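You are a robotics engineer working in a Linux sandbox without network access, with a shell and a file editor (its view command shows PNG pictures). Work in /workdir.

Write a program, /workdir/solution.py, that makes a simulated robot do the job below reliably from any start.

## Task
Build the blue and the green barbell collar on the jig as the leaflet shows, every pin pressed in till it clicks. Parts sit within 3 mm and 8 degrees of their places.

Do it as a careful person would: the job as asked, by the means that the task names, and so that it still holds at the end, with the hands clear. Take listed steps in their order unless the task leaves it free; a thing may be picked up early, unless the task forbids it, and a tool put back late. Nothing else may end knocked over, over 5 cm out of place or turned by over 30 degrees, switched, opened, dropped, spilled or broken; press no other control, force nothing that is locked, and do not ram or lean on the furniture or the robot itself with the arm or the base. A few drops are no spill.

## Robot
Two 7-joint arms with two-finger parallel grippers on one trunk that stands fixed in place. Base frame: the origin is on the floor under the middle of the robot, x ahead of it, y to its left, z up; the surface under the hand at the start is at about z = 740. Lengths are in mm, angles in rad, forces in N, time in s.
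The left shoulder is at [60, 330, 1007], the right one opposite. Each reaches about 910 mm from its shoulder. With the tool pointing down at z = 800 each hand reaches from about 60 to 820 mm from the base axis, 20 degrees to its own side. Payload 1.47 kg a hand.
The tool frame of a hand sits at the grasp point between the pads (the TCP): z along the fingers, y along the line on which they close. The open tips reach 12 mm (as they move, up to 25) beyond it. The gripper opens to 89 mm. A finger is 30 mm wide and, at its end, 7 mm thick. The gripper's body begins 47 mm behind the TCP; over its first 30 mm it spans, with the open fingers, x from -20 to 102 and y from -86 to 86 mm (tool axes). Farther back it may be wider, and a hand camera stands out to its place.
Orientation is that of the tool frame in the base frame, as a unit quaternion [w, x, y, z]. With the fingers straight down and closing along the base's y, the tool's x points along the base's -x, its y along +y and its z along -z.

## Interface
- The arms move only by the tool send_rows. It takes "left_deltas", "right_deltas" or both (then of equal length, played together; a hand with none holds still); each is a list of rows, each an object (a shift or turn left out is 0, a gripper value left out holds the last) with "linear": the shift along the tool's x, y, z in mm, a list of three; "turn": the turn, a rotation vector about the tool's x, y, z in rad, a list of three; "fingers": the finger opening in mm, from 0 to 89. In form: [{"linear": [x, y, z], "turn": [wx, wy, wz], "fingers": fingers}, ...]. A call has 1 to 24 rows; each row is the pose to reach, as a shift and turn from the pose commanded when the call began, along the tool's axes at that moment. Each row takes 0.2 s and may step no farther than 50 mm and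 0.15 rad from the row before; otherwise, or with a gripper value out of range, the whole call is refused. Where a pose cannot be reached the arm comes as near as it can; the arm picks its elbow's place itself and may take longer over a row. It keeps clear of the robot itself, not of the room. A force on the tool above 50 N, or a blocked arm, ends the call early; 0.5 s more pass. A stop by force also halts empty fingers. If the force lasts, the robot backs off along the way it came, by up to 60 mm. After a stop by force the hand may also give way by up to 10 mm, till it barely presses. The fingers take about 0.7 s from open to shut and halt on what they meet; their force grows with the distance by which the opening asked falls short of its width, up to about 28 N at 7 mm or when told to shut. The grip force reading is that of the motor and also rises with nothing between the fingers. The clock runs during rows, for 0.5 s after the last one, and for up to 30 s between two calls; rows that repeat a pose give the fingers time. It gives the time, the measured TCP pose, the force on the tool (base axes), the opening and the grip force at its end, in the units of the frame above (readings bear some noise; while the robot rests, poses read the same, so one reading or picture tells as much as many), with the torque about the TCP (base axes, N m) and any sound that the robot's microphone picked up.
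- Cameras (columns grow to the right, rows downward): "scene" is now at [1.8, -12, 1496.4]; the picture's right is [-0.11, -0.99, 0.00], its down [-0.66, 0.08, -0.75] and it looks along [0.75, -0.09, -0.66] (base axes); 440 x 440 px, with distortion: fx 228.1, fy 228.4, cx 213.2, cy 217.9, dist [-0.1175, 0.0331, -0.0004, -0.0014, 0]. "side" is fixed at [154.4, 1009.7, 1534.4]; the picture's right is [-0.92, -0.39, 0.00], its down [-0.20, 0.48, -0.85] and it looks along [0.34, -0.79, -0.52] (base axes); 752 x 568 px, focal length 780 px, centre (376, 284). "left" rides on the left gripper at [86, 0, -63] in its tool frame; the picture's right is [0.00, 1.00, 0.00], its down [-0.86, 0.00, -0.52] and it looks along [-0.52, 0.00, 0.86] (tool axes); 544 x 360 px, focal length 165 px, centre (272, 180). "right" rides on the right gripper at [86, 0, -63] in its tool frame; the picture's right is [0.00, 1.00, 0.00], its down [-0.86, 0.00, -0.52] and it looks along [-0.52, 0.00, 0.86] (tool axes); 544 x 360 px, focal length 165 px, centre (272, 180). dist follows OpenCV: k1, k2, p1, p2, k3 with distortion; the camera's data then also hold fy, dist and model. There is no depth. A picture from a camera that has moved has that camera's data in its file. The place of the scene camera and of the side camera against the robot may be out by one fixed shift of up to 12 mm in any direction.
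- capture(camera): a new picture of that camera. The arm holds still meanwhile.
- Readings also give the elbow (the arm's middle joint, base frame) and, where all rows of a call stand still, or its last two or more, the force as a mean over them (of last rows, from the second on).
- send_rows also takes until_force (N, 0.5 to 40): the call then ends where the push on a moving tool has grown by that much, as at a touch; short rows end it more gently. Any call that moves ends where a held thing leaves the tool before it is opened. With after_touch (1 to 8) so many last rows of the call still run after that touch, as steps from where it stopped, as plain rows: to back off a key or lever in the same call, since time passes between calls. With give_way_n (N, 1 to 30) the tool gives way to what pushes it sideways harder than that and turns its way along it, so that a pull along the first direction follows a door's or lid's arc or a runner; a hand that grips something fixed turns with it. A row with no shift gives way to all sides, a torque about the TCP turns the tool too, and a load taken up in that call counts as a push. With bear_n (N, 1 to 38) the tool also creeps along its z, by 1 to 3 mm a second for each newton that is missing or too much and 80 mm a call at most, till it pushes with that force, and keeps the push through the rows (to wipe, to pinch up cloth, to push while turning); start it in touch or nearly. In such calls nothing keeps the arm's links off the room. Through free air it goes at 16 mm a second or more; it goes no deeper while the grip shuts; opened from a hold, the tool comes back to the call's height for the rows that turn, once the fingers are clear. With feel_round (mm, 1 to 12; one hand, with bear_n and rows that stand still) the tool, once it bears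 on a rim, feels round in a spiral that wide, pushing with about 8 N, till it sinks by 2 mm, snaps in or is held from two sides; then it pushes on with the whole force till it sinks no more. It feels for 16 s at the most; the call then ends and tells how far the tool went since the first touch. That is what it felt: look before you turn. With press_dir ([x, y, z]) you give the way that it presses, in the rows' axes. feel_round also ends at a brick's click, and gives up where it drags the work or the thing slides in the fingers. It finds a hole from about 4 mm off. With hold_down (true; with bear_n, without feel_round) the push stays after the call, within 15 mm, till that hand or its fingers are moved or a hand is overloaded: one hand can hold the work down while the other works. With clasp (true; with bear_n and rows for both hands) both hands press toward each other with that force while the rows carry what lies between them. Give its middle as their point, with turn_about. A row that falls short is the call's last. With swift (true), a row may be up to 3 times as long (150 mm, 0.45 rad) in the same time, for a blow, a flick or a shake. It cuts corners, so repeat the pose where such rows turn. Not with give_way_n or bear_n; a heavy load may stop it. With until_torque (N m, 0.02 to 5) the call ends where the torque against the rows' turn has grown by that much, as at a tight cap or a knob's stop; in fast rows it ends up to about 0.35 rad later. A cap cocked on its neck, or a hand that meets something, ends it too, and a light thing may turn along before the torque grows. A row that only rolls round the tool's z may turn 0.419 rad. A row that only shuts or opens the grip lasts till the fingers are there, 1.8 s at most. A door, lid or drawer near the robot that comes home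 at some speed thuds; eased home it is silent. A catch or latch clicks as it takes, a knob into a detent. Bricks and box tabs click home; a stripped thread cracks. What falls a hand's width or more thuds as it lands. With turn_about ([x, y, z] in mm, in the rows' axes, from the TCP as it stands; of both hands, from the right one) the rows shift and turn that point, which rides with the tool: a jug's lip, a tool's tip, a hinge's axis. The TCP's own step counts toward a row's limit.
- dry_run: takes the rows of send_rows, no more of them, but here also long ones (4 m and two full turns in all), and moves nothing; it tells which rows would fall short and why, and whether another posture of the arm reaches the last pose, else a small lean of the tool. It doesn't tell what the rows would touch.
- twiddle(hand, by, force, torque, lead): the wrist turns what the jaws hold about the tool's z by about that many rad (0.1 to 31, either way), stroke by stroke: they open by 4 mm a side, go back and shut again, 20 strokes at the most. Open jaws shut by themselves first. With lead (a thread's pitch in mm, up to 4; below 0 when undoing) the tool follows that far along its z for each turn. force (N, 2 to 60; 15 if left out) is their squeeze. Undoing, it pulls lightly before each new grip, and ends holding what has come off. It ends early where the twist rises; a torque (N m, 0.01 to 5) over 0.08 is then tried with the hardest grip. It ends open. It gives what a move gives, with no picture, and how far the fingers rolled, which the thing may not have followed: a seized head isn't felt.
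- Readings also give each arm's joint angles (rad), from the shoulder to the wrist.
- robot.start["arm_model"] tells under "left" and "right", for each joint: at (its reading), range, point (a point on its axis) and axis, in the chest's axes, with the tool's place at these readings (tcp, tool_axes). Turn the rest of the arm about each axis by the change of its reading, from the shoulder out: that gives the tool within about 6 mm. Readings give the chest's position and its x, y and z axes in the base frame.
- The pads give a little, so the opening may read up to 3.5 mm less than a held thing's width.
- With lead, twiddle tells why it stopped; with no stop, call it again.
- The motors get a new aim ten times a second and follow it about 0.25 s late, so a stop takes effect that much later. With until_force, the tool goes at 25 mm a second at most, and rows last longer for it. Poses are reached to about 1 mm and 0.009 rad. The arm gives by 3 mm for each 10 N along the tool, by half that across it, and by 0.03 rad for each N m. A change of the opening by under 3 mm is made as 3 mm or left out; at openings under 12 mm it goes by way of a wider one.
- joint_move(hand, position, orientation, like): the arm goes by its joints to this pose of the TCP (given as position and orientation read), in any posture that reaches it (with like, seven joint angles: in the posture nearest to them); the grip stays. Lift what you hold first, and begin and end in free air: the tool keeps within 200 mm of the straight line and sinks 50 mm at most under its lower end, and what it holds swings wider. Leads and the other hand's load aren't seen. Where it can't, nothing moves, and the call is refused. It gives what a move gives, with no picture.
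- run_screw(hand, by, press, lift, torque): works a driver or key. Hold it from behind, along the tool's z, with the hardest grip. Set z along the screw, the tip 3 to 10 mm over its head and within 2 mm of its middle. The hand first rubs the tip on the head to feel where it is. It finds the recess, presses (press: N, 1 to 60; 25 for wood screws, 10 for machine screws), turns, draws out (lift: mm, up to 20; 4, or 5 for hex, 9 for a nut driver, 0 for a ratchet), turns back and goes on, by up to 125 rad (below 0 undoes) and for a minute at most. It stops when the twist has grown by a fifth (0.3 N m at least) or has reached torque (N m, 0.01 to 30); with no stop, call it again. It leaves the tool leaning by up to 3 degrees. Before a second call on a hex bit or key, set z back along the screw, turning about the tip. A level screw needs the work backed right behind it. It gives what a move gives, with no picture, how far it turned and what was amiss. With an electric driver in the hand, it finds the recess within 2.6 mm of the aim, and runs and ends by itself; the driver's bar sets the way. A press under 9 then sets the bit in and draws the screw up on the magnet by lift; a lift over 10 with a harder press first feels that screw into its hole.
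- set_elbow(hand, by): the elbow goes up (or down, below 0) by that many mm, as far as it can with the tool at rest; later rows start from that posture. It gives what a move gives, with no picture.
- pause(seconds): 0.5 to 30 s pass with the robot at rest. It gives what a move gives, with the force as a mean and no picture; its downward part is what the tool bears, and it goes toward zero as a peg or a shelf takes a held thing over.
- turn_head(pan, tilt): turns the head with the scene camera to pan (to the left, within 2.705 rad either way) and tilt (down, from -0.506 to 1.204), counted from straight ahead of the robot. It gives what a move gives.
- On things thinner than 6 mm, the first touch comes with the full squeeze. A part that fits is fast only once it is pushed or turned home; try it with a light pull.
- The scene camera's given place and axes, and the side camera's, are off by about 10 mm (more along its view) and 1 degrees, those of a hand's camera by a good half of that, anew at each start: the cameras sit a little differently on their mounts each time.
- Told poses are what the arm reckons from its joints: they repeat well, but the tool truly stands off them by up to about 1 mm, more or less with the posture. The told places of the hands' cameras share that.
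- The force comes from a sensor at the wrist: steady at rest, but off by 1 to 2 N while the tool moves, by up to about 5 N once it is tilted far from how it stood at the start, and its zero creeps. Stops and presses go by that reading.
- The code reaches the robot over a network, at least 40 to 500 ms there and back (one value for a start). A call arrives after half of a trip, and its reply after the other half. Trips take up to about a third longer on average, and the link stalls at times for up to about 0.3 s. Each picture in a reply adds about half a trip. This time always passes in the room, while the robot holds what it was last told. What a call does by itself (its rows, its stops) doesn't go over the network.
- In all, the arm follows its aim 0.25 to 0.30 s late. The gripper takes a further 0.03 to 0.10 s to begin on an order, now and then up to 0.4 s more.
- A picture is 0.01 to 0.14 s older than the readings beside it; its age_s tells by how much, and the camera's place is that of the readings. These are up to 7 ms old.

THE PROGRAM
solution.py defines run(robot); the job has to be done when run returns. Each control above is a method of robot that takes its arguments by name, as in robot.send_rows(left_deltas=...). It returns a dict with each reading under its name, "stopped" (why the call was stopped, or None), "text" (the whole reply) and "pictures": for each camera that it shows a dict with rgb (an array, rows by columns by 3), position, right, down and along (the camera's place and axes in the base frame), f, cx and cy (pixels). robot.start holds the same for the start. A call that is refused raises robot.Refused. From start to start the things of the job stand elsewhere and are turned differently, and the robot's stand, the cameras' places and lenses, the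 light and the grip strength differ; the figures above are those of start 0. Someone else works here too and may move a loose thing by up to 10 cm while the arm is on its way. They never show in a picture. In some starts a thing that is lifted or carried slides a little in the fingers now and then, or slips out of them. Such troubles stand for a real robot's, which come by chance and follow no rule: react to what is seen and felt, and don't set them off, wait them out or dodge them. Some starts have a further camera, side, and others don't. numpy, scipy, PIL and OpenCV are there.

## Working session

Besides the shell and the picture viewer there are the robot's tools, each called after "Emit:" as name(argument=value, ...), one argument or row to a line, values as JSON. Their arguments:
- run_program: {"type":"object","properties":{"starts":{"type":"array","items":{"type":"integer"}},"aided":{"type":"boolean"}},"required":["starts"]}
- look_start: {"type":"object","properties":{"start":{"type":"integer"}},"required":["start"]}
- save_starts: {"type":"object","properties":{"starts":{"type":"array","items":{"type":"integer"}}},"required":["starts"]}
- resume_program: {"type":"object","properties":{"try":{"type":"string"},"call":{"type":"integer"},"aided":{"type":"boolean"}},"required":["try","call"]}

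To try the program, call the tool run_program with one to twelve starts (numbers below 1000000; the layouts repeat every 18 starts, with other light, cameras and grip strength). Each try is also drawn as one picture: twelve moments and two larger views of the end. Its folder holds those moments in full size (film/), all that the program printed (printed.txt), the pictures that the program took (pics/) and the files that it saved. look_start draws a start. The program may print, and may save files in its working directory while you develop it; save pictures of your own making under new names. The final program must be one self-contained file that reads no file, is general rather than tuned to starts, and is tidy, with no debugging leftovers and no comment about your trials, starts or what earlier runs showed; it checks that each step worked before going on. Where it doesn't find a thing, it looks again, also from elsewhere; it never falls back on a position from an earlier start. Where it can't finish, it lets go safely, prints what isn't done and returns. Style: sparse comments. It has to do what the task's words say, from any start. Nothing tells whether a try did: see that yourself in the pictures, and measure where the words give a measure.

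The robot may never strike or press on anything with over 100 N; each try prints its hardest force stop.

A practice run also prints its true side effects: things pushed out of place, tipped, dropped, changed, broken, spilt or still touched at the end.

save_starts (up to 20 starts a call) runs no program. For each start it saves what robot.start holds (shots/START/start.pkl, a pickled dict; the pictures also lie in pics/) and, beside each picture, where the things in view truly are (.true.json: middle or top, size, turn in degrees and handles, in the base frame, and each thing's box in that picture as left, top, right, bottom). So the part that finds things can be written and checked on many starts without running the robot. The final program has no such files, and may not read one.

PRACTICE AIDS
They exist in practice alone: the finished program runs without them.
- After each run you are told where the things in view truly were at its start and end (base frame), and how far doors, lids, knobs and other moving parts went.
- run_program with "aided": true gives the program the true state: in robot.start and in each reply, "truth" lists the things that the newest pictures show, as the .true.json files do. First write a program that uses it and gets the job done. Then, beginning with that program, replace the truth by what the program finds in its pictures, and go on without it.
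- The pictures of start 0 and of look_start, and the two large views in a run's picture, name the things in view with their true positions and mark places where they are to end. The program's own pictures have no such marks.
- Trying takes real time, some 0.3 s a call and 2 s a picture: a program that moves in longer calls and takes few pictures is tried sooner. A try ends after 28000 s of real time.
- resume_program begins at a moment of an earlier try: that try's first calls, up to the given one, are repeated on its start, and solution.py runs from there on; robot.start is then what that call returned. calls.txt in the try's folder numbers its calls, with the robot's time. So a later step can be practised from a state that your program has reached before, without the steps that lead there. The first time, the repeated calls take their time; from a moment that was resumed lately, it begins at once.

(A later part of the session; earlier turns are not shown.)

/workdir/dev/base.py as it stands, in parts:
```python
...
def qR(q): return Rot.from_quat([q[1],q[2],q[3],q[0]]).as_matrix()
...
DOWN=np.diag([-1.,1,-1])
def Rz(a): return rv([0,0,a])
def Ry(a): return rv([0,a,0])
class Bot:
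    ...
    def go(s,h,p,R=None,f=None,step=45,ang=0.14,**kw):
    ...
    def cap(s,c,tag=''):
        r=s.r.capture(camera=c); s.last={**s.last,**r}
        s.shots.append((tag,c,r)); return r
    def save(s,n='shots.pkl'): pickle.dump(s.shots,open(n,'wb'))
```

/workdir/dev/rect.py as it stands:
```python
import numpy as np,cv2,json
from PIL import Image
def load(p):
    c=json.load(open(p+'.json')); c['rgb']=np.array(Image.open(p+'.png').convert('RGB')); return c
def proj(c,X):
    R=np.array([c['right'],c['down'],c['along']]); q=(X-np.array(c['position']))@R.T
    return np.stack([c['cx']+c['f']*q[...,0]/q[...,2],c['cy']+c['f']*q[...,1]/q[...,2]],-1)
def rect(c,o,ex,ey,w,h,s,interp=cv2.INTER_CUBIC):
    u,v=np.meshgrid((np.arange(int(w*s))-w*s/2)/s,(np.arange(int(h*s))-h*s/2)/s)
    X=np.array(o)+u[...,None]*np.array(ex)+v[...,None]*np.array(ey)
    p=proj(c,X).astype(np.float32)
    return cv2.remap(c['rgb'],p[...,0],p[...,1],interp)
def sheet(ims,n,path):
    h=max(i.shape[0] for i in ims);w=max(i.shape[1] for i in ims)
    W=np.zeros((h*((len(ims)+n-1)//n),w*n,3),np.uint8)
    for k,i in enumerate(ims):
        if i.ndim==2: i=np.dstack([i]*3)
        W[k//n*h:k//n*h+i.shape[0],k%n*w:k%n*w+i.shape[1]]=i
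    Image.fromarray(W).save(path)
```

View /workdir/v/a.png

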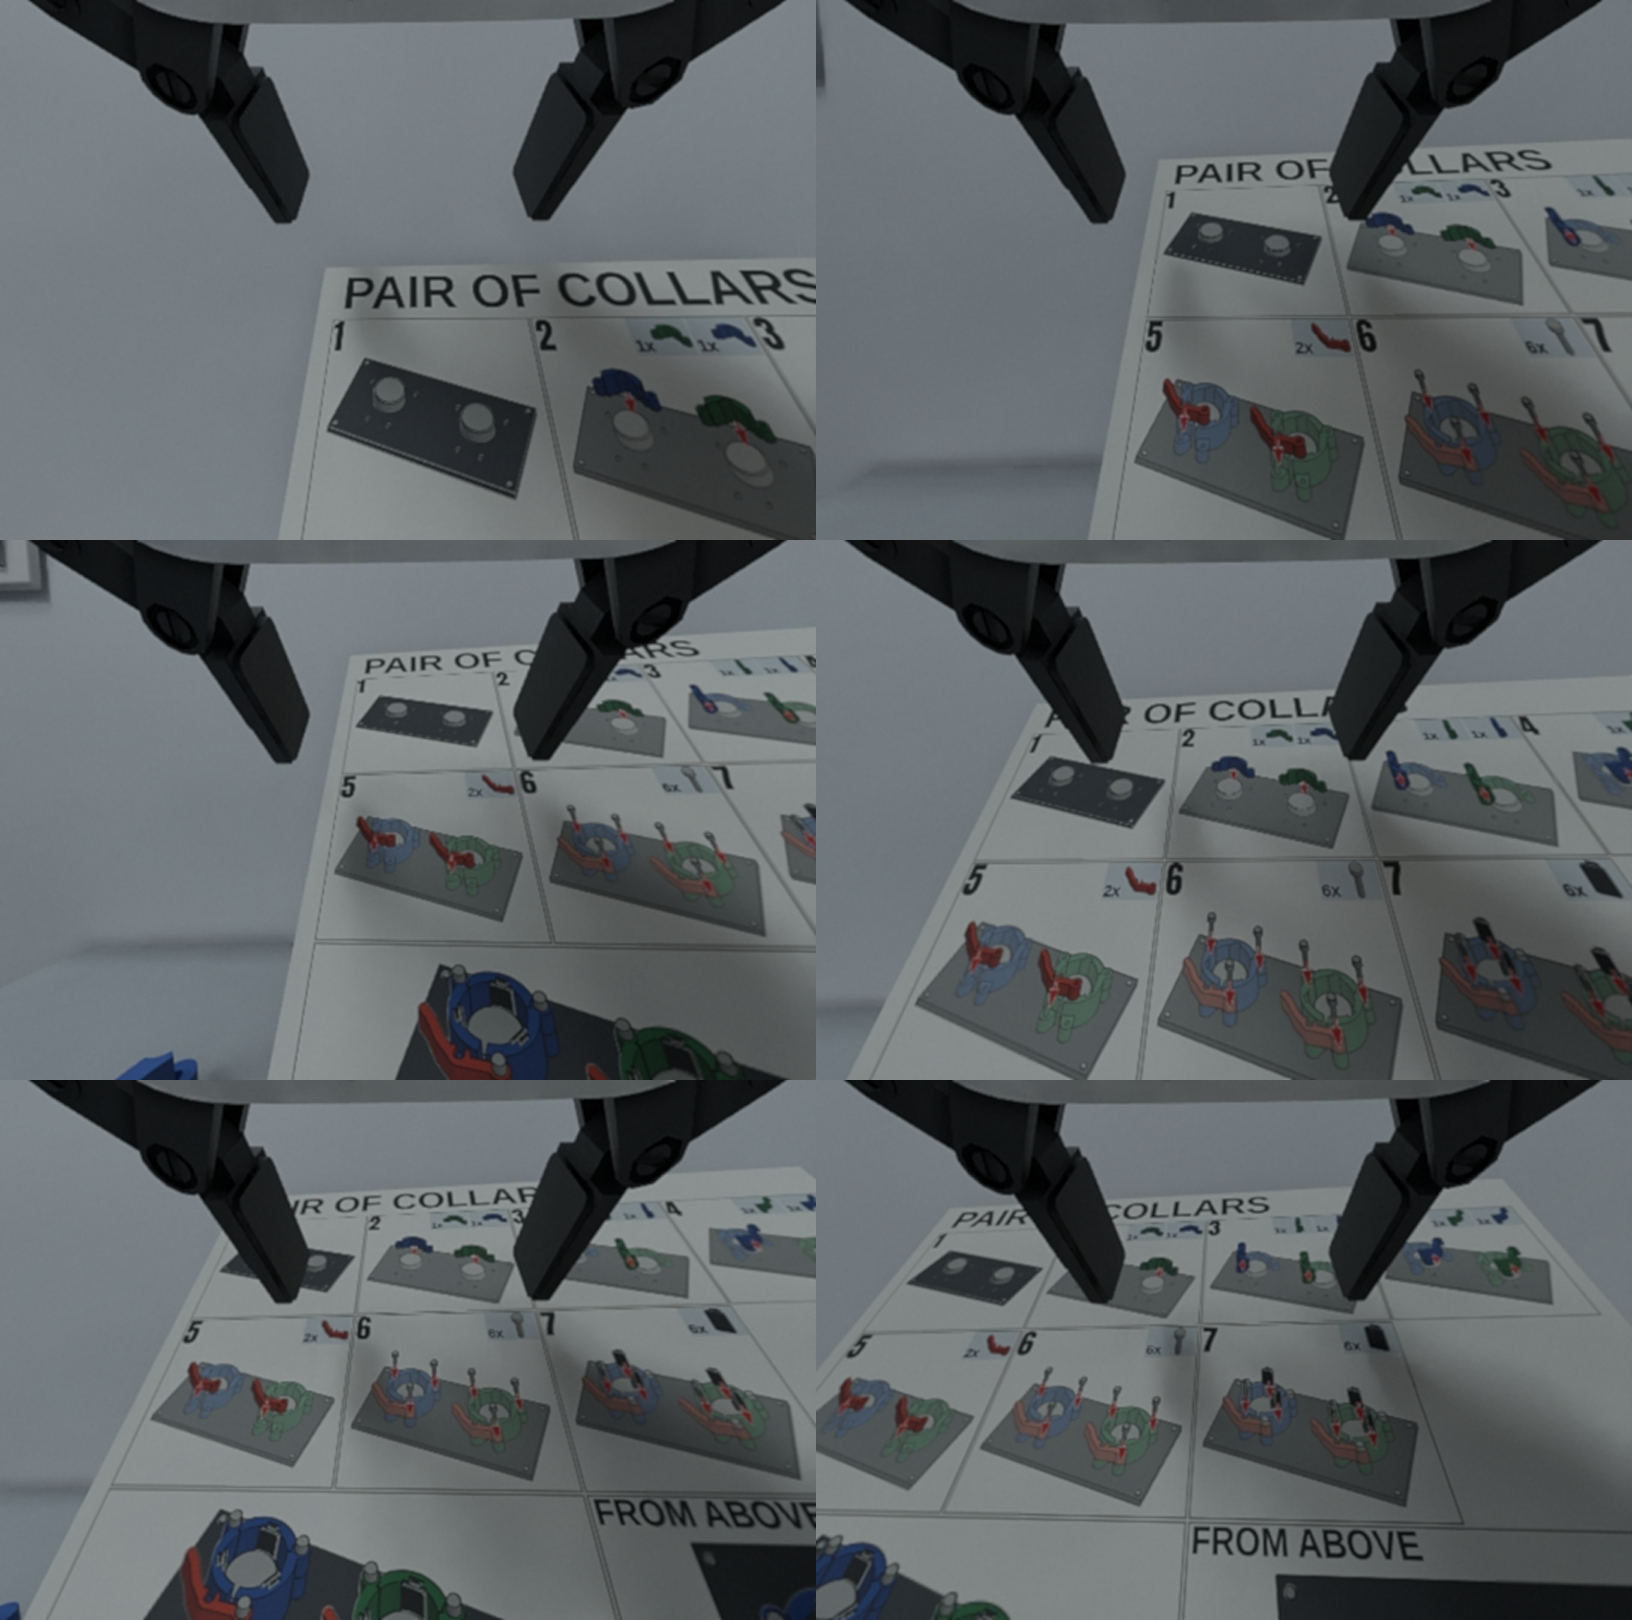

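```bash
cd /workdir; python3 - <<'E'
import sys; sys.path.insert(0,'dev')
from rect import *
cs=[load(f'runs/003_start0/pics/{n}_left') for n in ['006','008','012','015','021','019']]
sift=cv2.SIFT_create(contrastThreshold=0.01)
F=[sift.detectAndCompute(cv2.resize(cv2.cvtColor(c['rgb'],cv2.COLOR_RGB2GRAY),None,fx=2,fy=2,interpolation=cv2.INTER_CUBIC),None) for c in cs]
def ray(c,p):
    R=np.array([c['right'],c['down'],c['along']]);d=R.T@np.array([(p[0]/2-c['cx'])/c['f'],(p[1]/2-c['cy'])/c['f'],1]);return d/np.linalg.norm(d)
P=[]
for i in range(6):
  for j in range(i):
    m=cv2.BFMatcher().knnMatch(F[i][1],F[j][1],k=2)
    for a,b in m:
        if a.distance<0.7*b.distance:
            d1=ray(cs[i],F[i][0][a.queryIdx].pt);d2=ray(cs[j],F[j][0][a.trainIdx].pt)
            o1=np.array(cs[i]['position']);o2=np.array(cs[j]['position'])
            if np.linalg.norm(o1-o2)<40: continue
            t=np.linalg.lstsq(np.stack([d1,-d2],1),o2-o1,rcond=None)[0]
            if 60<t[0]<350 and np.linalg.norm(o1+d1*t[0]-o2-d2*t[1])<2 and d1@d2<0.98: P.append(o1+d1*t[0])
P=np.array(P);print(len(P))
k=np.ones(len(P),bool)
for th in (30,15,8,5,3,3):
    A=np.c_[np.ones(len(P)),P[:,1],P[:,2]-740];co=np.linalg.lstsq(A[k],P[k,0],rcond=None)[0];k=abs(A@co-P[:,0])<th
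print(co,k.sum(),np.degrees(np.arctan(co[2])))
n=np.array([-1,co[1],co[2]]);n/=np.linalg.norm(n)
up=np.array([co[2],0,1]);up/=np.linalg.norm(up)
im=rect(cs[4],[co[0]+co[2]*130,0,870],[0,-1,0],-up,460,360,2)
Image.fromarray(im).save('v/a.png')
E
```

```text
1359
[7.83332720e+02 7.37734413e-02 5.98318038e-01] 996 30.892844133633222
```

View /workdir/v/a.png

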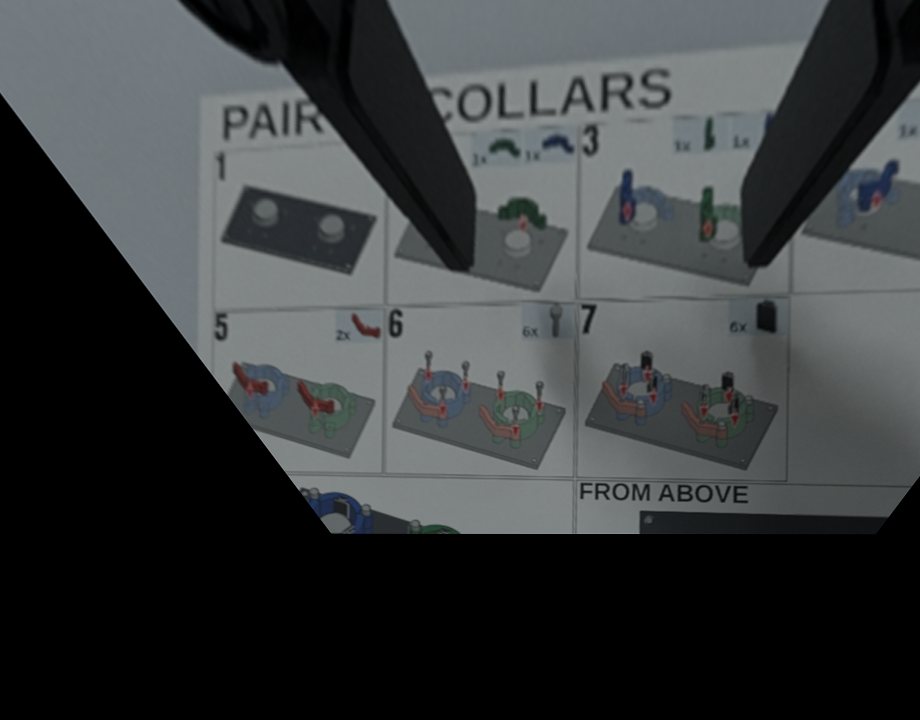

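```bash
cd /workdir; cat > dev/e2.py <<'E'
CAM=np.array([86,0,-63.])
def run(robot):
    b=Bot(robot)
    b.go('left',[430,400,1000],DOWN)
    R=Ry(-np.radians(58))@DOWN
    for y in (-100,-170):
        b.go('right',[838+0.07*(y+130),y,892],R); b.cap('right',f'leaf{y}')
    b.go('right',[650,-100,950],DOWN)
    for y in (-70,70):
        for x,yy in ((675,y),(625,y),(640,y-40)):
            b.go('right',np.array([x,yy,865])-DOWN@CAM if x<660 else np.array([x,yy,875])-DOWN@CAM,DOWN); b.cap('right',f'jig{x}_{yy}')
    for y in (60,0,-60):
        b.go('right',np.array([490,y,865])-DOWN@CAM,DOWN); b.cap('right',f'rack{y}')
    b.go('right',np.array([441,-53,835])-Rz(-1.57)@DOWN@CAM+[0,0,60],Rz(-1.57)@DOWN)
    b.go('right',np.array([425,-53,825])-Rz(-1.57)@DOWN@CAM,Rz(-1.57)@DOWN); b.cap('right','pin')
    b.go('right',[425,-140,900]); 
    b.go('right',[400,-400,1000],DOWN)
    for y in (110,40):
        b.go('left',[700,y,950],R)
        b.go('left',[838+0.07*(y+130),y,892],R); b.cap('left',f'leaf{y}')
    b.go('left',[650,200,950],DOWN)
    for name,c in (('catch',(693,207)),('lever',(698,326)),('lock',(558,187))):
        for yaw in (0,1.57):
          Rr=Rz(yaw)@DOWN
          for off in ((0,0),(-70,0),(40,0),(-20,60),(-20,-60)):
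            cam=np.array([c[0],c[1],865])+Rz(yaw)@np.array([off[0],off[1],0])
            t=cam-Rr@CAM
            if t[0]>760 and t[1]<250: continue
            b.go('left',t,Rr); b.cap('left',f'{name}_{yaw}_{off}')
    b.go('left',[500,300,1000],DOWN)
    b.save()
E
cat dev/base.py dev/e2.py > solution.py
```

```text
(no output)
```

Emit:
run_program(
  starts=[0],
  aided=true,
)

```text
start 0: the program ran to its end; ended at 103 s after 93 calls; force stops 0; side effects: none; picture: runs/004_start0/film.png
truly, at the start (base frame, mm): hinge jaw middle [818.0, 207.0, 760.0], turned 21.0 degrees; catch jaw middle [693.0, 207.0, 760.0], turned -18.0 degrees; lever jaw middle [698.0, 326.0, 760.0], turned 49.0 degrees; locking lever middle [558.0, 187.0, 750.0], turned -180.0 degrees; rubber pad middle [487.0, 112.0, 760.0], turned 0.0 degrees; rubber pad middle [487.0, 66.0, 760.0], turned 0.0 degrees; rubber pad middle [487.0, 20.0, 760.0], turned 0.0 degrees; hinge jaw middle [642.0, -250.0, 760.0], turned -105.0 degrees; catch jaw middle [804.0, -348.0, 760.0], turned 36.0 degrees; lever jaw middle [535.0, -384.0, 760.0], turned 61.0 degrees; locking lever middle [452.0, -265.0, 750.0], turned -88.0 degrees; rubber pad middle [487.0, -26.0, 760.0], turned 0.0 degrees; rubber pad middle [487.0, -72.0, 760.0], turned 0.0 degrees; rubber pad middle [487.0, -118.0, 760.0], turned 0.0 degrees; hinge pin middle [819.0, 336.0, 745.0], turned -69.0 degrees; hinge pin middle [441.0, -53.0, 745.0], turned 131.0 degrees
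truly, at the end (base frame, mm): hinge jaw middle [818.0, 207.0, 760.0], turned 21.0 degrees; catch jaw middle [693.0, 207.0, 760.0], turned -18.0 degrees; lever jaw middle [698.0, 326.0, 760.0], turned 49.0 degrees; locking lever middle [558.0, 187.0, 750.0], turned -180.0 degrees; rubber pad middle [487.0, 112.0, 760.0], turned 0.0 degrees; rubber pad middle [487.0, 66.0, 760.0], turned 0.0 degrees; rubber pad middle [487.0, 20.0, 760.0], turned 0.0 degrees; hinge jaw middle [642.0, -250.0, 760.0], turned -105.0 degrees; catch jaw middle [804.0, -348.0, 760.0], turned 36.0 degrees; lever jaw middle [535.0, -384.0, 760.0], turned 61.0 degrees; locking lever middle [452.0, -265.0, 750.0], turned -88.0 degrees; rubber pad middle [487.0, -26.0, 760.0], turned 0.0 degrees; rubber pad middle [487.0, -72.0, 760.0], turned 0.0 degrees; rubber pad middle [487.0, -118.0, 760.0], turned 0.0 degrees; hinge pin middle [819.0, 336.0, 745.0], turned -69.0 degrees; hinge pin middle [441.0, -53.0, 745.0], turned 131.0 degrees
```

```bash
cd /workdir; python3 - <<'E'
import sys,pickle; sys.path.insert(0,'dev')
from rect import *
S=pickle.load(open('runs/004_start0/shots.pkl','rb'))
for i,(t,c,r) in enumerate(S): print(i,t,c,np.round(r['pictures'][c]['position'],1),end=' | ')
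print(S[0][2]['pictures']['right'].keys(), S[0][2]['truth'][:2])
ims=[]
def en(im): 
    im=im.astype(np.float32); im=(im/np.percentile(im,99))**0.7*255; return im.clip(0,255).astype(np.uint8)
for t,c,r in S:
    if t.startswith('leaf'):
        ims.append(en(cv2.resize(r['pictures'][c]['rgb'][::-1,::-1][140:,90:-90].copy(),None,fx=2.6,fy=2.6,interpolation=cv2.INTER_CUBIC)))
sheet(ims,2,'v/a.png')
E
```

```text
0 leaf-100 right [ 740.9 -100.4  850.3] | 1 leaf-170 right [ 735.5 -168.7  851.7] | 2 jig675_-70 right [647.  -76.  907.3] | 3 jig625_-70 right [624.7 -69.5 864.1] | 4 jig640_-110 right [ 640.4 -110.7  863.4] | 5 jig675_70 right [648.1 -67.6 866.3] | 6 jig625_70 right [644.2 -57.9 866. ] | 7 jig640_30 right [642.9 -53.7 865.6] | 8 rack60 right [490.5  59.8 864.7] | 9 rack0 right [490.    1.4 863.9] | 10 rack-60 right [490.1 -58.3 864.2] | 11 pin right [427.6 -53.1 826.7] | 12 leaf110 left [756.7 109.8 852.8] | 13 leaf40 left [750.6  39.2 852.5] | 14 catch_0_(-70, 0) left [622.7 209.7 863.8] | 15 catch_0_(-20, 60) left [672.8 265.5 865.4] | 16 catch_0_(-20, -60) left [672.7 146.7 864.8] | 17 catch_1.57_(0, 0) left [693.8 207.5 865. ] | 18 catch_1.57_(-70, 0) left [691.5 138.9 864.7] | 19 catch_1.57_(40, 0) left [693.4 247.5 865.4] | 20 catch_1.57_(-20, 60) left [633.9 187.7 865.2] | 21 catch_1.57_(-20, -60) left [753.7 187.3 864.3] | 22 lever_0_(0, 0) left [697.7 327.3 865.4] | 23 lever_0_(-70, 0) left [628.  326.2 866. ] | 24 lever_0_(40, 0) left [695.8 326.2 865. ] | 25 lever_0_(-20, 60) left [678.4 386.9 865.7] | 26 lever_0_(-20, -60) left [678.1 267.8 865.1] | 27 lever_1.57_(0, 0) left [697.9 326.8 865.1] | 28 lever_1.57_(-70, 0) left [697.3 254.5 865.4] | 29 lever_1.57_(40, 0) left [698.1 364.7 865.6] | 30 lever_1.57_(-20, 60) left [638.8 306.5 865. ] | 31 lever_1.57_(-20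, -60) left [757.9 307.9 866.3] | 32 lock_0_(0, 0) left [557.3 186.7 863.7] | 33 lock_0_(-70, 0) left [488.  187.9 864.9] | 34 lock_0_(40, 0) left [597.4 187.6 865.1] | 35 lock_0_(-20, 60) left [537.  247.3 865.5] | 36 lock_0_(-20, -60) left [539.6 128.6 864.9] | 37 lock_1.57_(0, 0) left [559.  185.6 865.4] | 38 lock_1.57_(-70, 0) left [557.8 117.  865.1] | 39 lock_1.57_(40, 0) left [558.  228.1 865.7] | 40 lock_1.57_(-20, 60) left [497.7 166.2 864. ] | 41 lock_1.57_(-20, -60) left [619. 167. 865.] | dict_keys(['position', 'right', 'down', 'along', 'f', 'cx', 'cy', 'age_s', 'rgb']) [{'name': 'hinge jaw', 'centre': [818.0, 207.0, 760.0], 'size': [89.0, 26.0, 40.0], 'yaw': 21.0, 'tilt': 0, 'foot_top_z': [740.0, 780.0]}, {'name': 'catch jaw', 'centre': [693.0, 207.0, 760.0], 'size': [42.0, 84.0, 40.0], 'yaw': -18.0, 'tilt': 0, 'foot_top_z': [740.0, 780.0]}]
```

View /workdir/v/a.png

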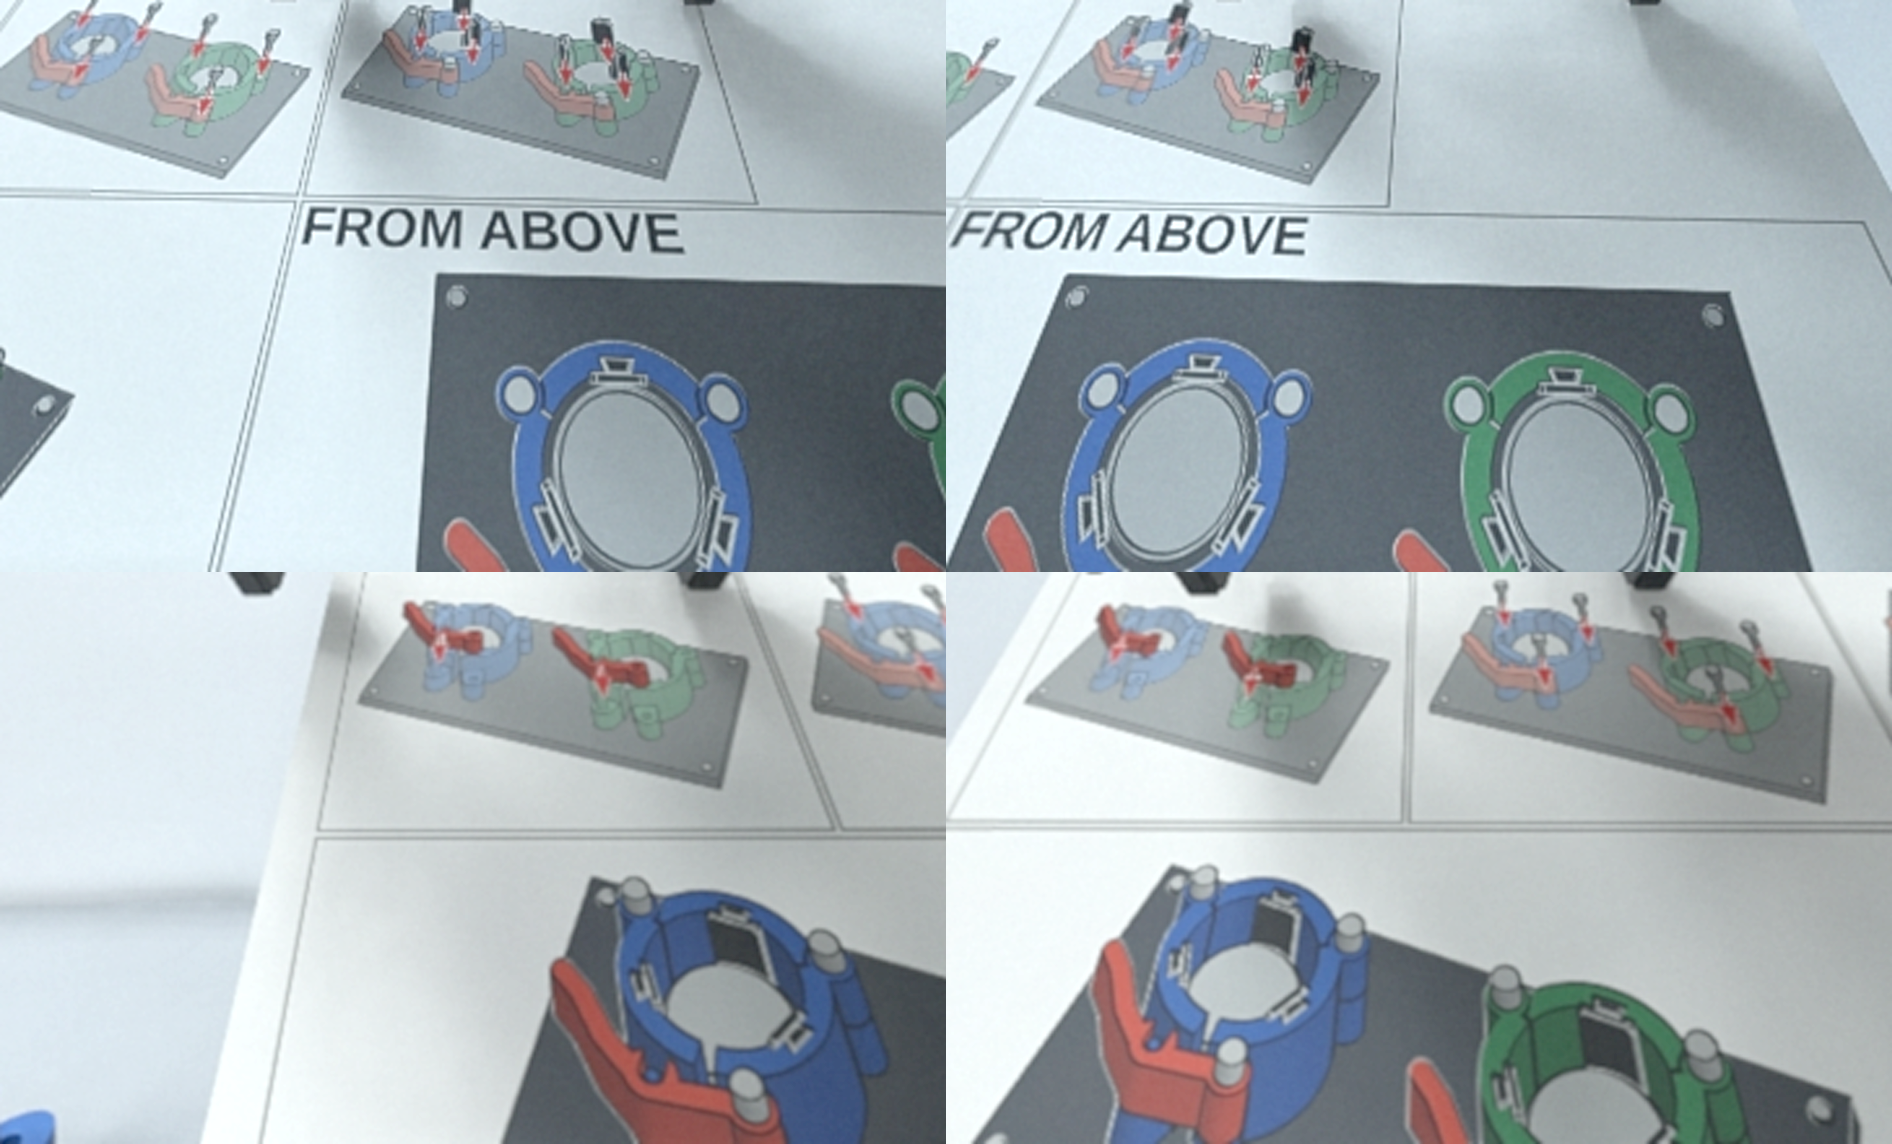

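```bash
cd /workdir; cat >> dev/rect.py <<'E'
def en(im,g=0.7):
    im=im.astype(np.float32); im=(im.clip(0)/np.percentile(im,99.5))**g*255; return im.clip(0,255).astype(np.uint8)
def top(c,x,y,z,w,h,s,yaw=0):
    ca,sa=np.cos(yaw),np.sin(yaw)
    return rect(c,[x,y,z],[ca,sa,0],[sa,-ca,0],w,h,s)
def grid(im,s,step=10):
    im=im.copy();h,w=im.shape[:2]
    for k in range(-30,31):
        for j in range(-30,31):
            u=int(round(w/2+k*step*s));v=int(round(h/2+j*step*s))
            if 0<=u<w and 0<=v<h: cv2.drawMarker(im,(u,v),(255,255,0) if (k or j) else (255,0,255),cv2.MARKER_CROSS,5,1)
    return im
E
python3 - <<'E'
import sys,pickle; sys.path.insert(0,'dev')
from rect import *
S=pickle.load(open('runs/004_start0/shots.pkl','rb'))
P=[r['pictures'][c] for t,c,r in S]
sheet([en(cv2.resize(P[i]['rgb'],None,fx=1.7,fy=1.7,interpolation=cv2.INTER_CUBIC)) for i in (3,9,11,17)],2,'v/a.png')
ims=[grid(en(top(P[i],693,207,780,110,110,5,np.radians(-18))),5) for i in (14,15,16,17,18,19,20,21)]
sheet(ims,4,'v/b.png')
E
```

```text
(no output)
```

View /workdir/v/a.png

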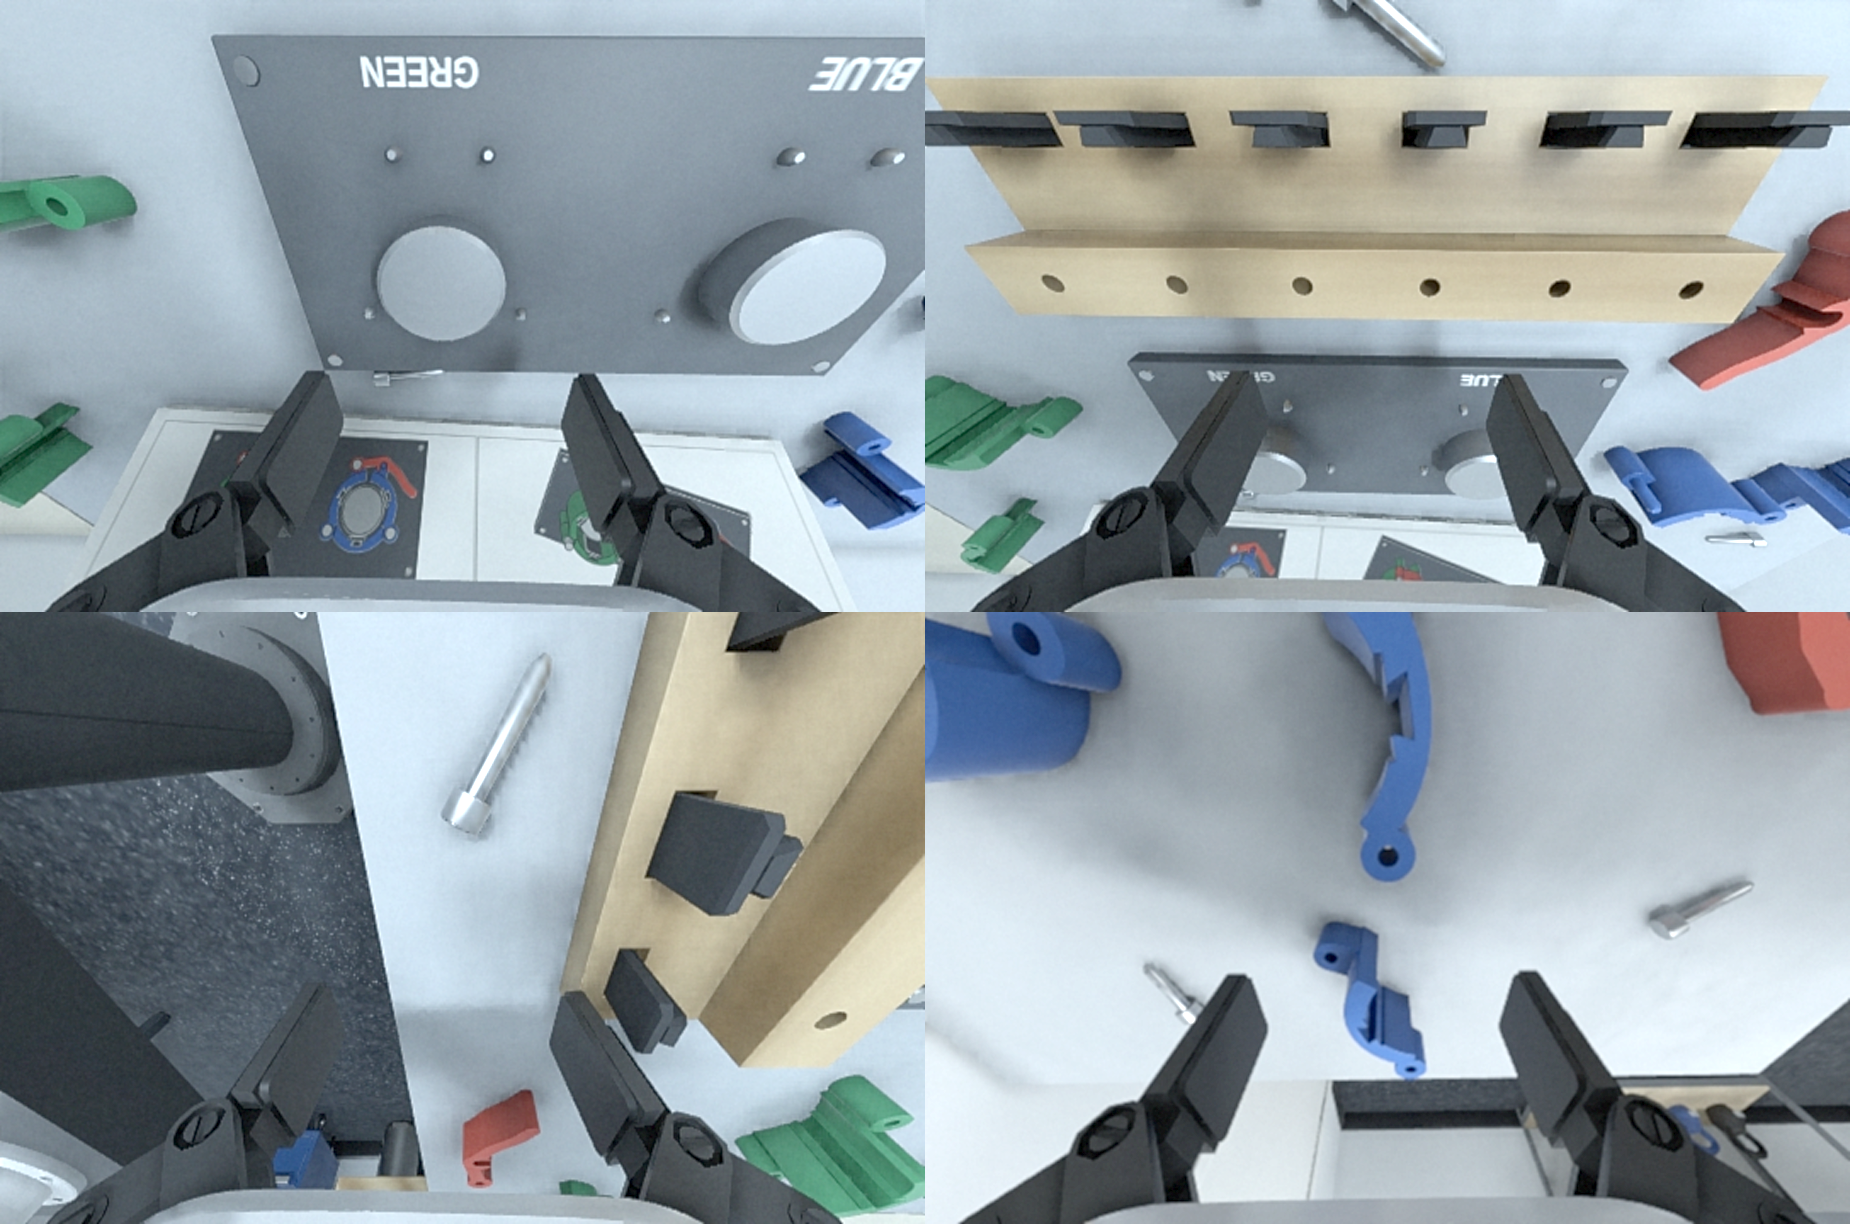

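View /workdir/v/b.png

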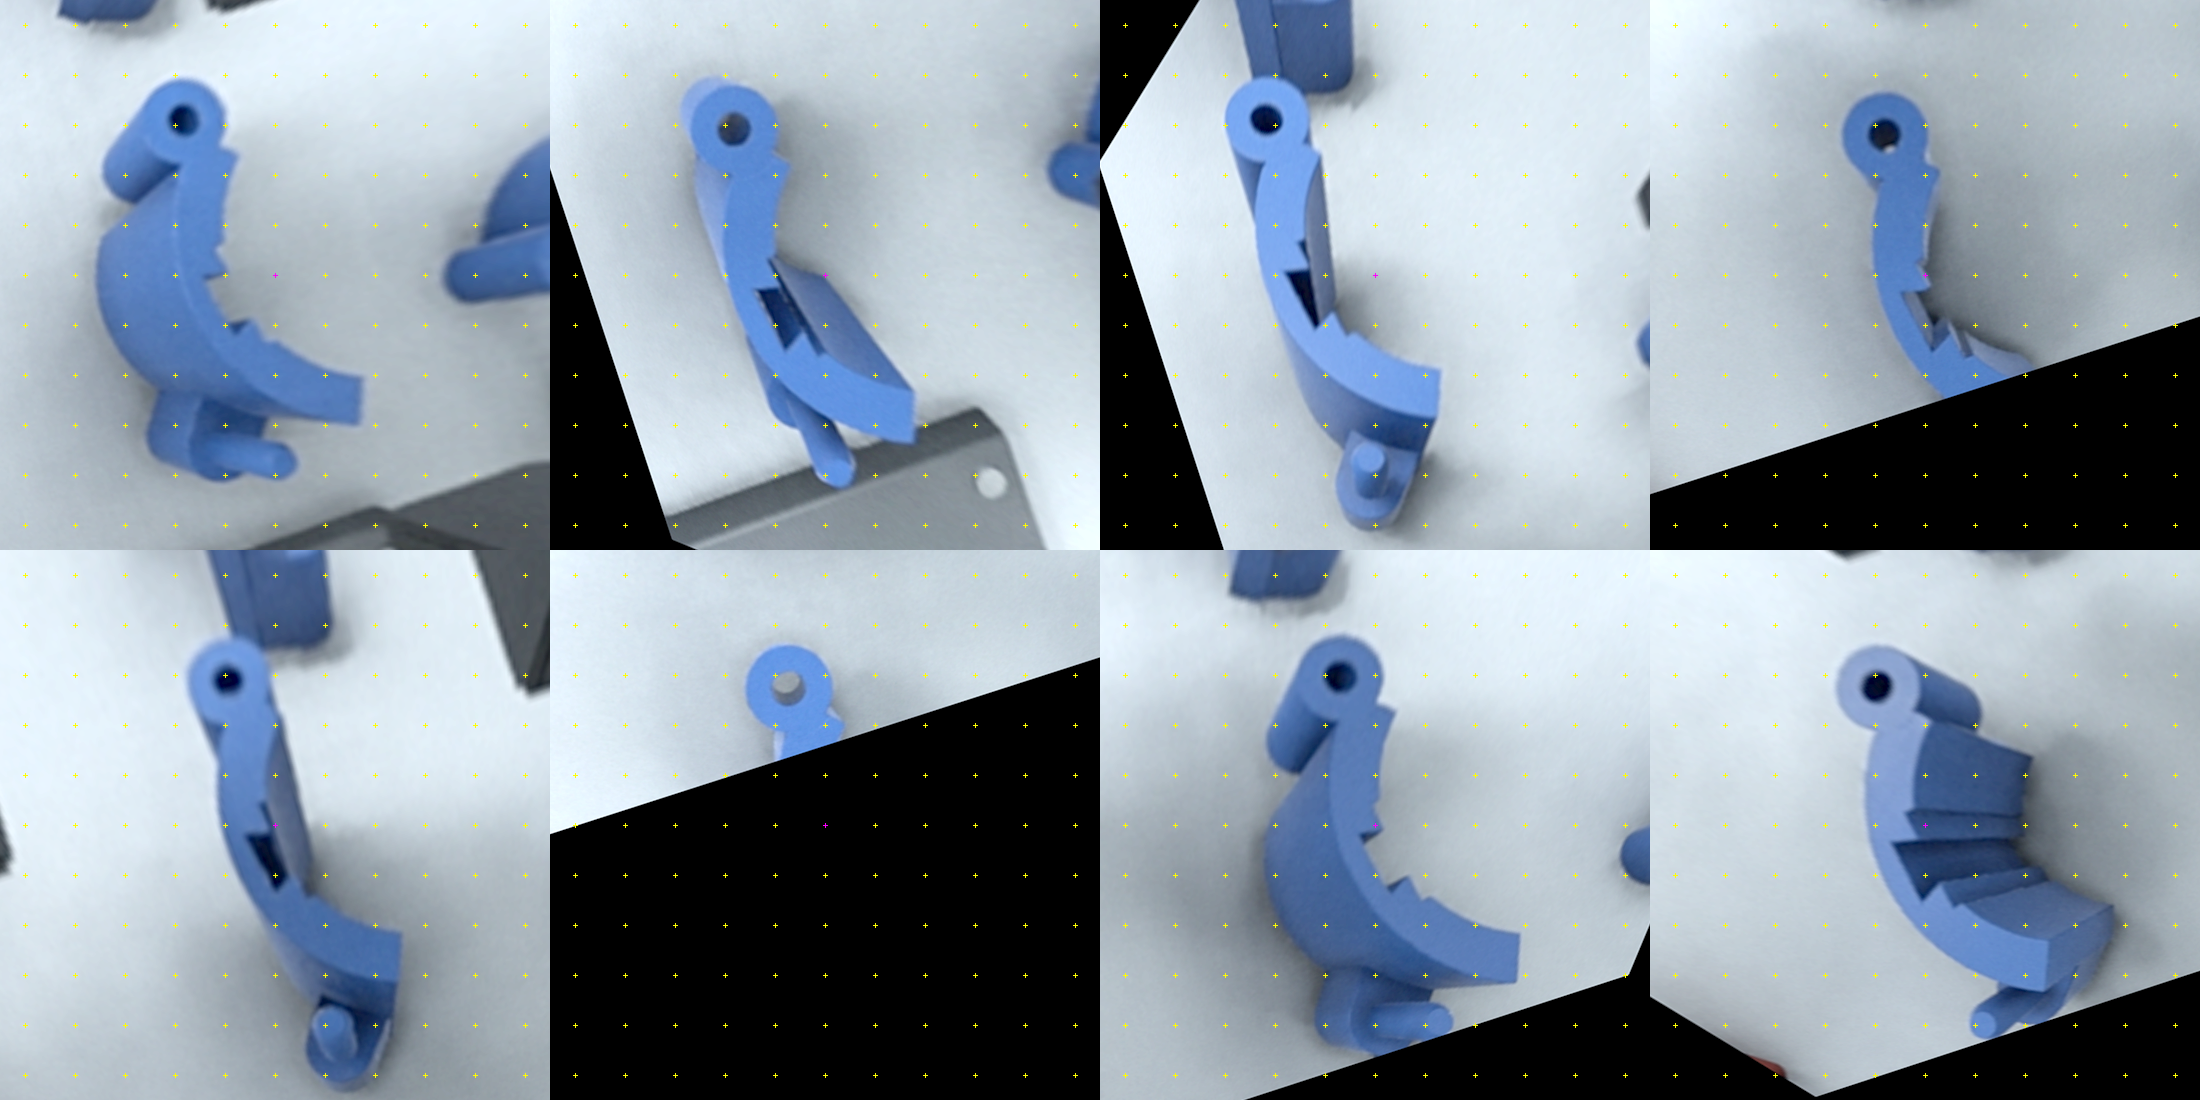

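```bash
cd /workdir; python3 - <<'E'
import sys,pickle; sys.path.insert(0,'dev')
from rect import *
S=pickle.load(open('runs/004_start0/shots.pkl','rb'))
P=[r['pictures'][c] for t,c,r in S]
ims=[grid(en(top(P[i],698,326,780,110,110,4.5,np.radians(49))),4.5) for i in (23,26,28,30)]
ims+=[grid(en(top(P[i],558,187,760,110,110,4.5,np.radians(180))),4.5) for i in (32,33,36,38)]
sheet(ims,4,'v/b.png')
E
```

```text
(no output)
```

View /workdir/v/b.png

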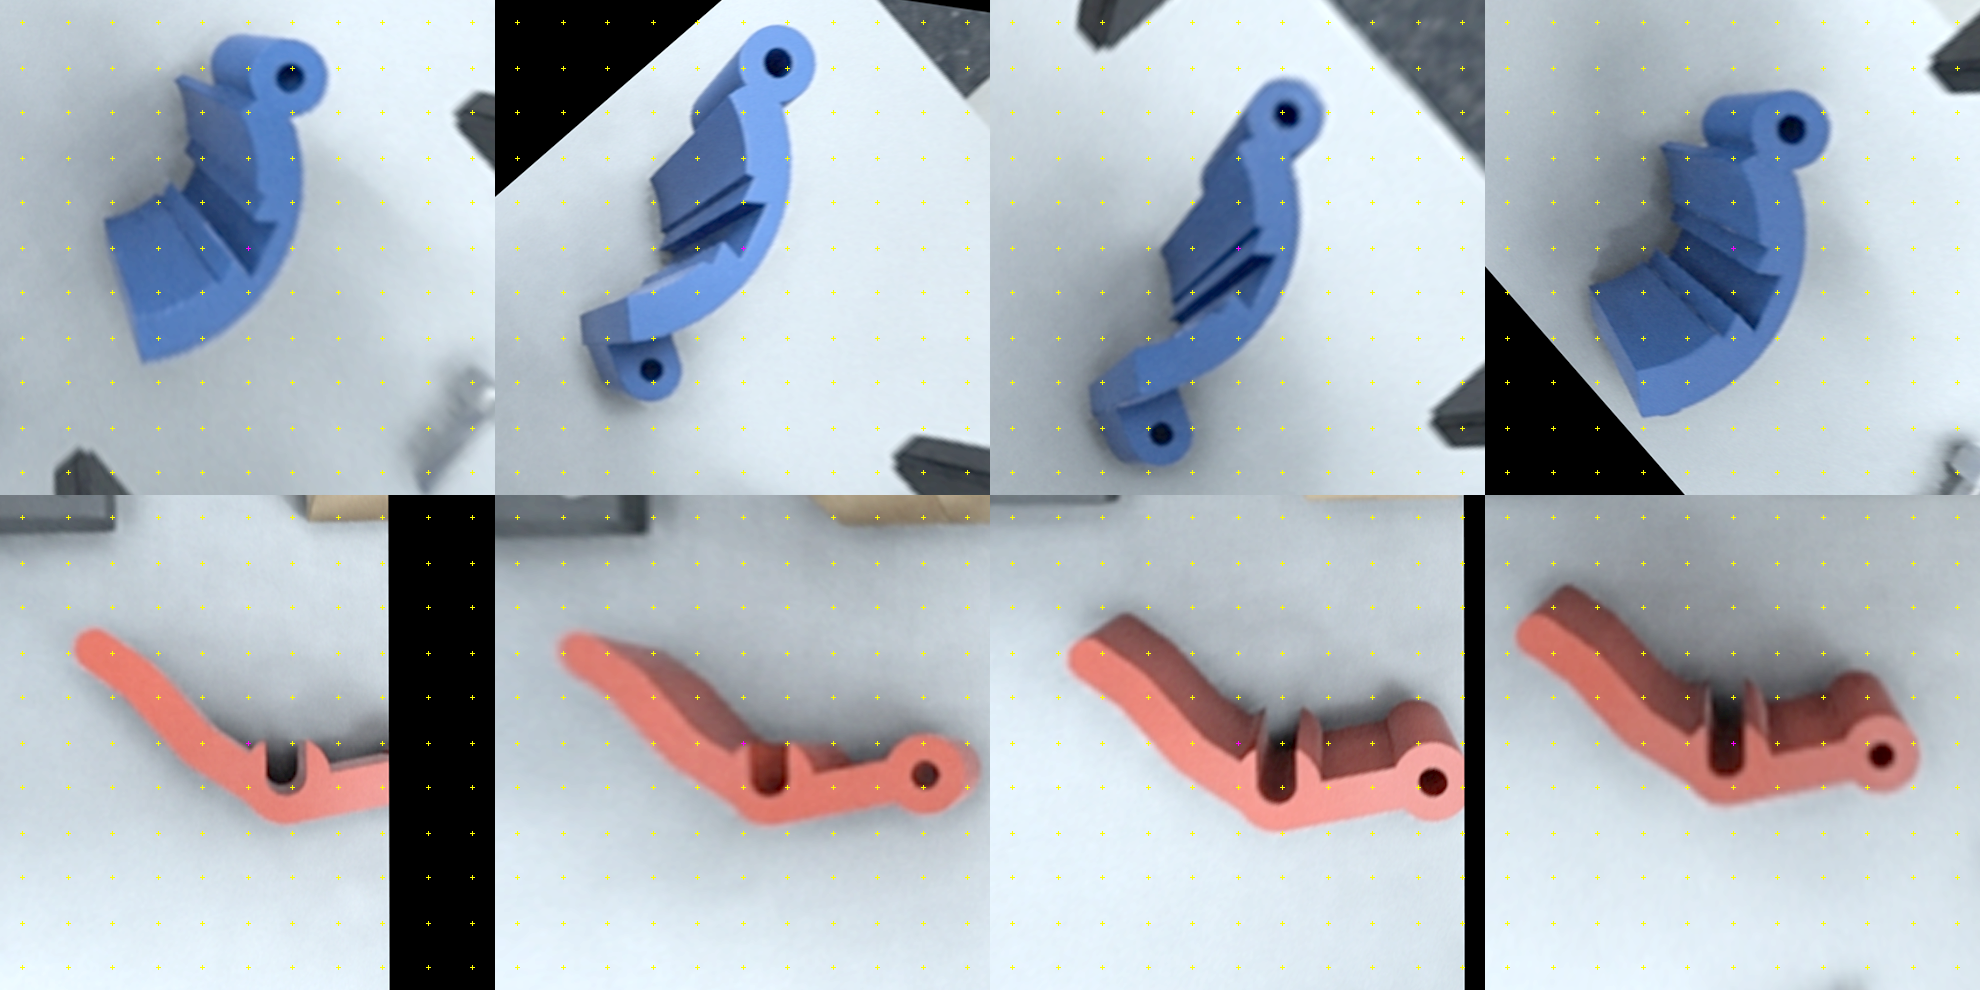

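```bash
cd /workdir; python3 - <<'E'
import sys,pickle; sys.path.insert(0,'dev')
from rect import *
ims=[]
for s in range(0,12):
    c=load(f'shots/{s}/pics/000_'+('left' if s%2 else 'right'))
    im=en(c['rgb'][170:,:].copy(),0.6)
    for u in (190,272,354): cv2.line(im,(u,0),(u,190),(255,0,0),1)
    cv2.line(im,(0,45),(544,45),(255,0,0),1)
    ims.append(im)
sheet(ims,3,'v/a.png')
for s in range(3):
  d=pickle.load(open(f'shots/{s}/start.pkl','rb'))
  from base import qR
  for h in ('left','right'):
    c=d['pictures'][h];R=qR(d[h+'_orientation'])
    print(np.round(R.T@(c['position']-d[h+'_position']),2),np.round(R.T@c['along'],4),np.round(R.T@c['right'],4))
E
```

```text
[ 85.67   1.04 -63.07] [-0.5155 -0.0013  0.8569] [-2.4e-03  1.0e+00  1.0e-04]
[ 86.08   0.8  -62.07] [-5.155e-01 -1.000e-04  8.569e-01] [-1.1e-03  1.0e+00 -5.0e-04]
[ 86.33   0.   -63.33] [-0.5162  0.0015  0.8565] [ 5.0e-04  1.0e+00 -1.6e-03]
[ 86.58  -0.33 -62.17] [-5.159e-01  8.000e-04  8.566e-01] [ 4.e-04  1.e+00 -6.e-04]
[ 86.17   0.59 -63.27] [-5.182e-01 -6.000e-04  8.552e-01] [-1.2e-03  1.0e+00 -1.0e-04]
[ 86.8    0.37 -62.4 ] [-5.187e-01 -2.000e-04  8.549e-01] [-1.2e-03  1.0e+00 -3.0e-04]
```

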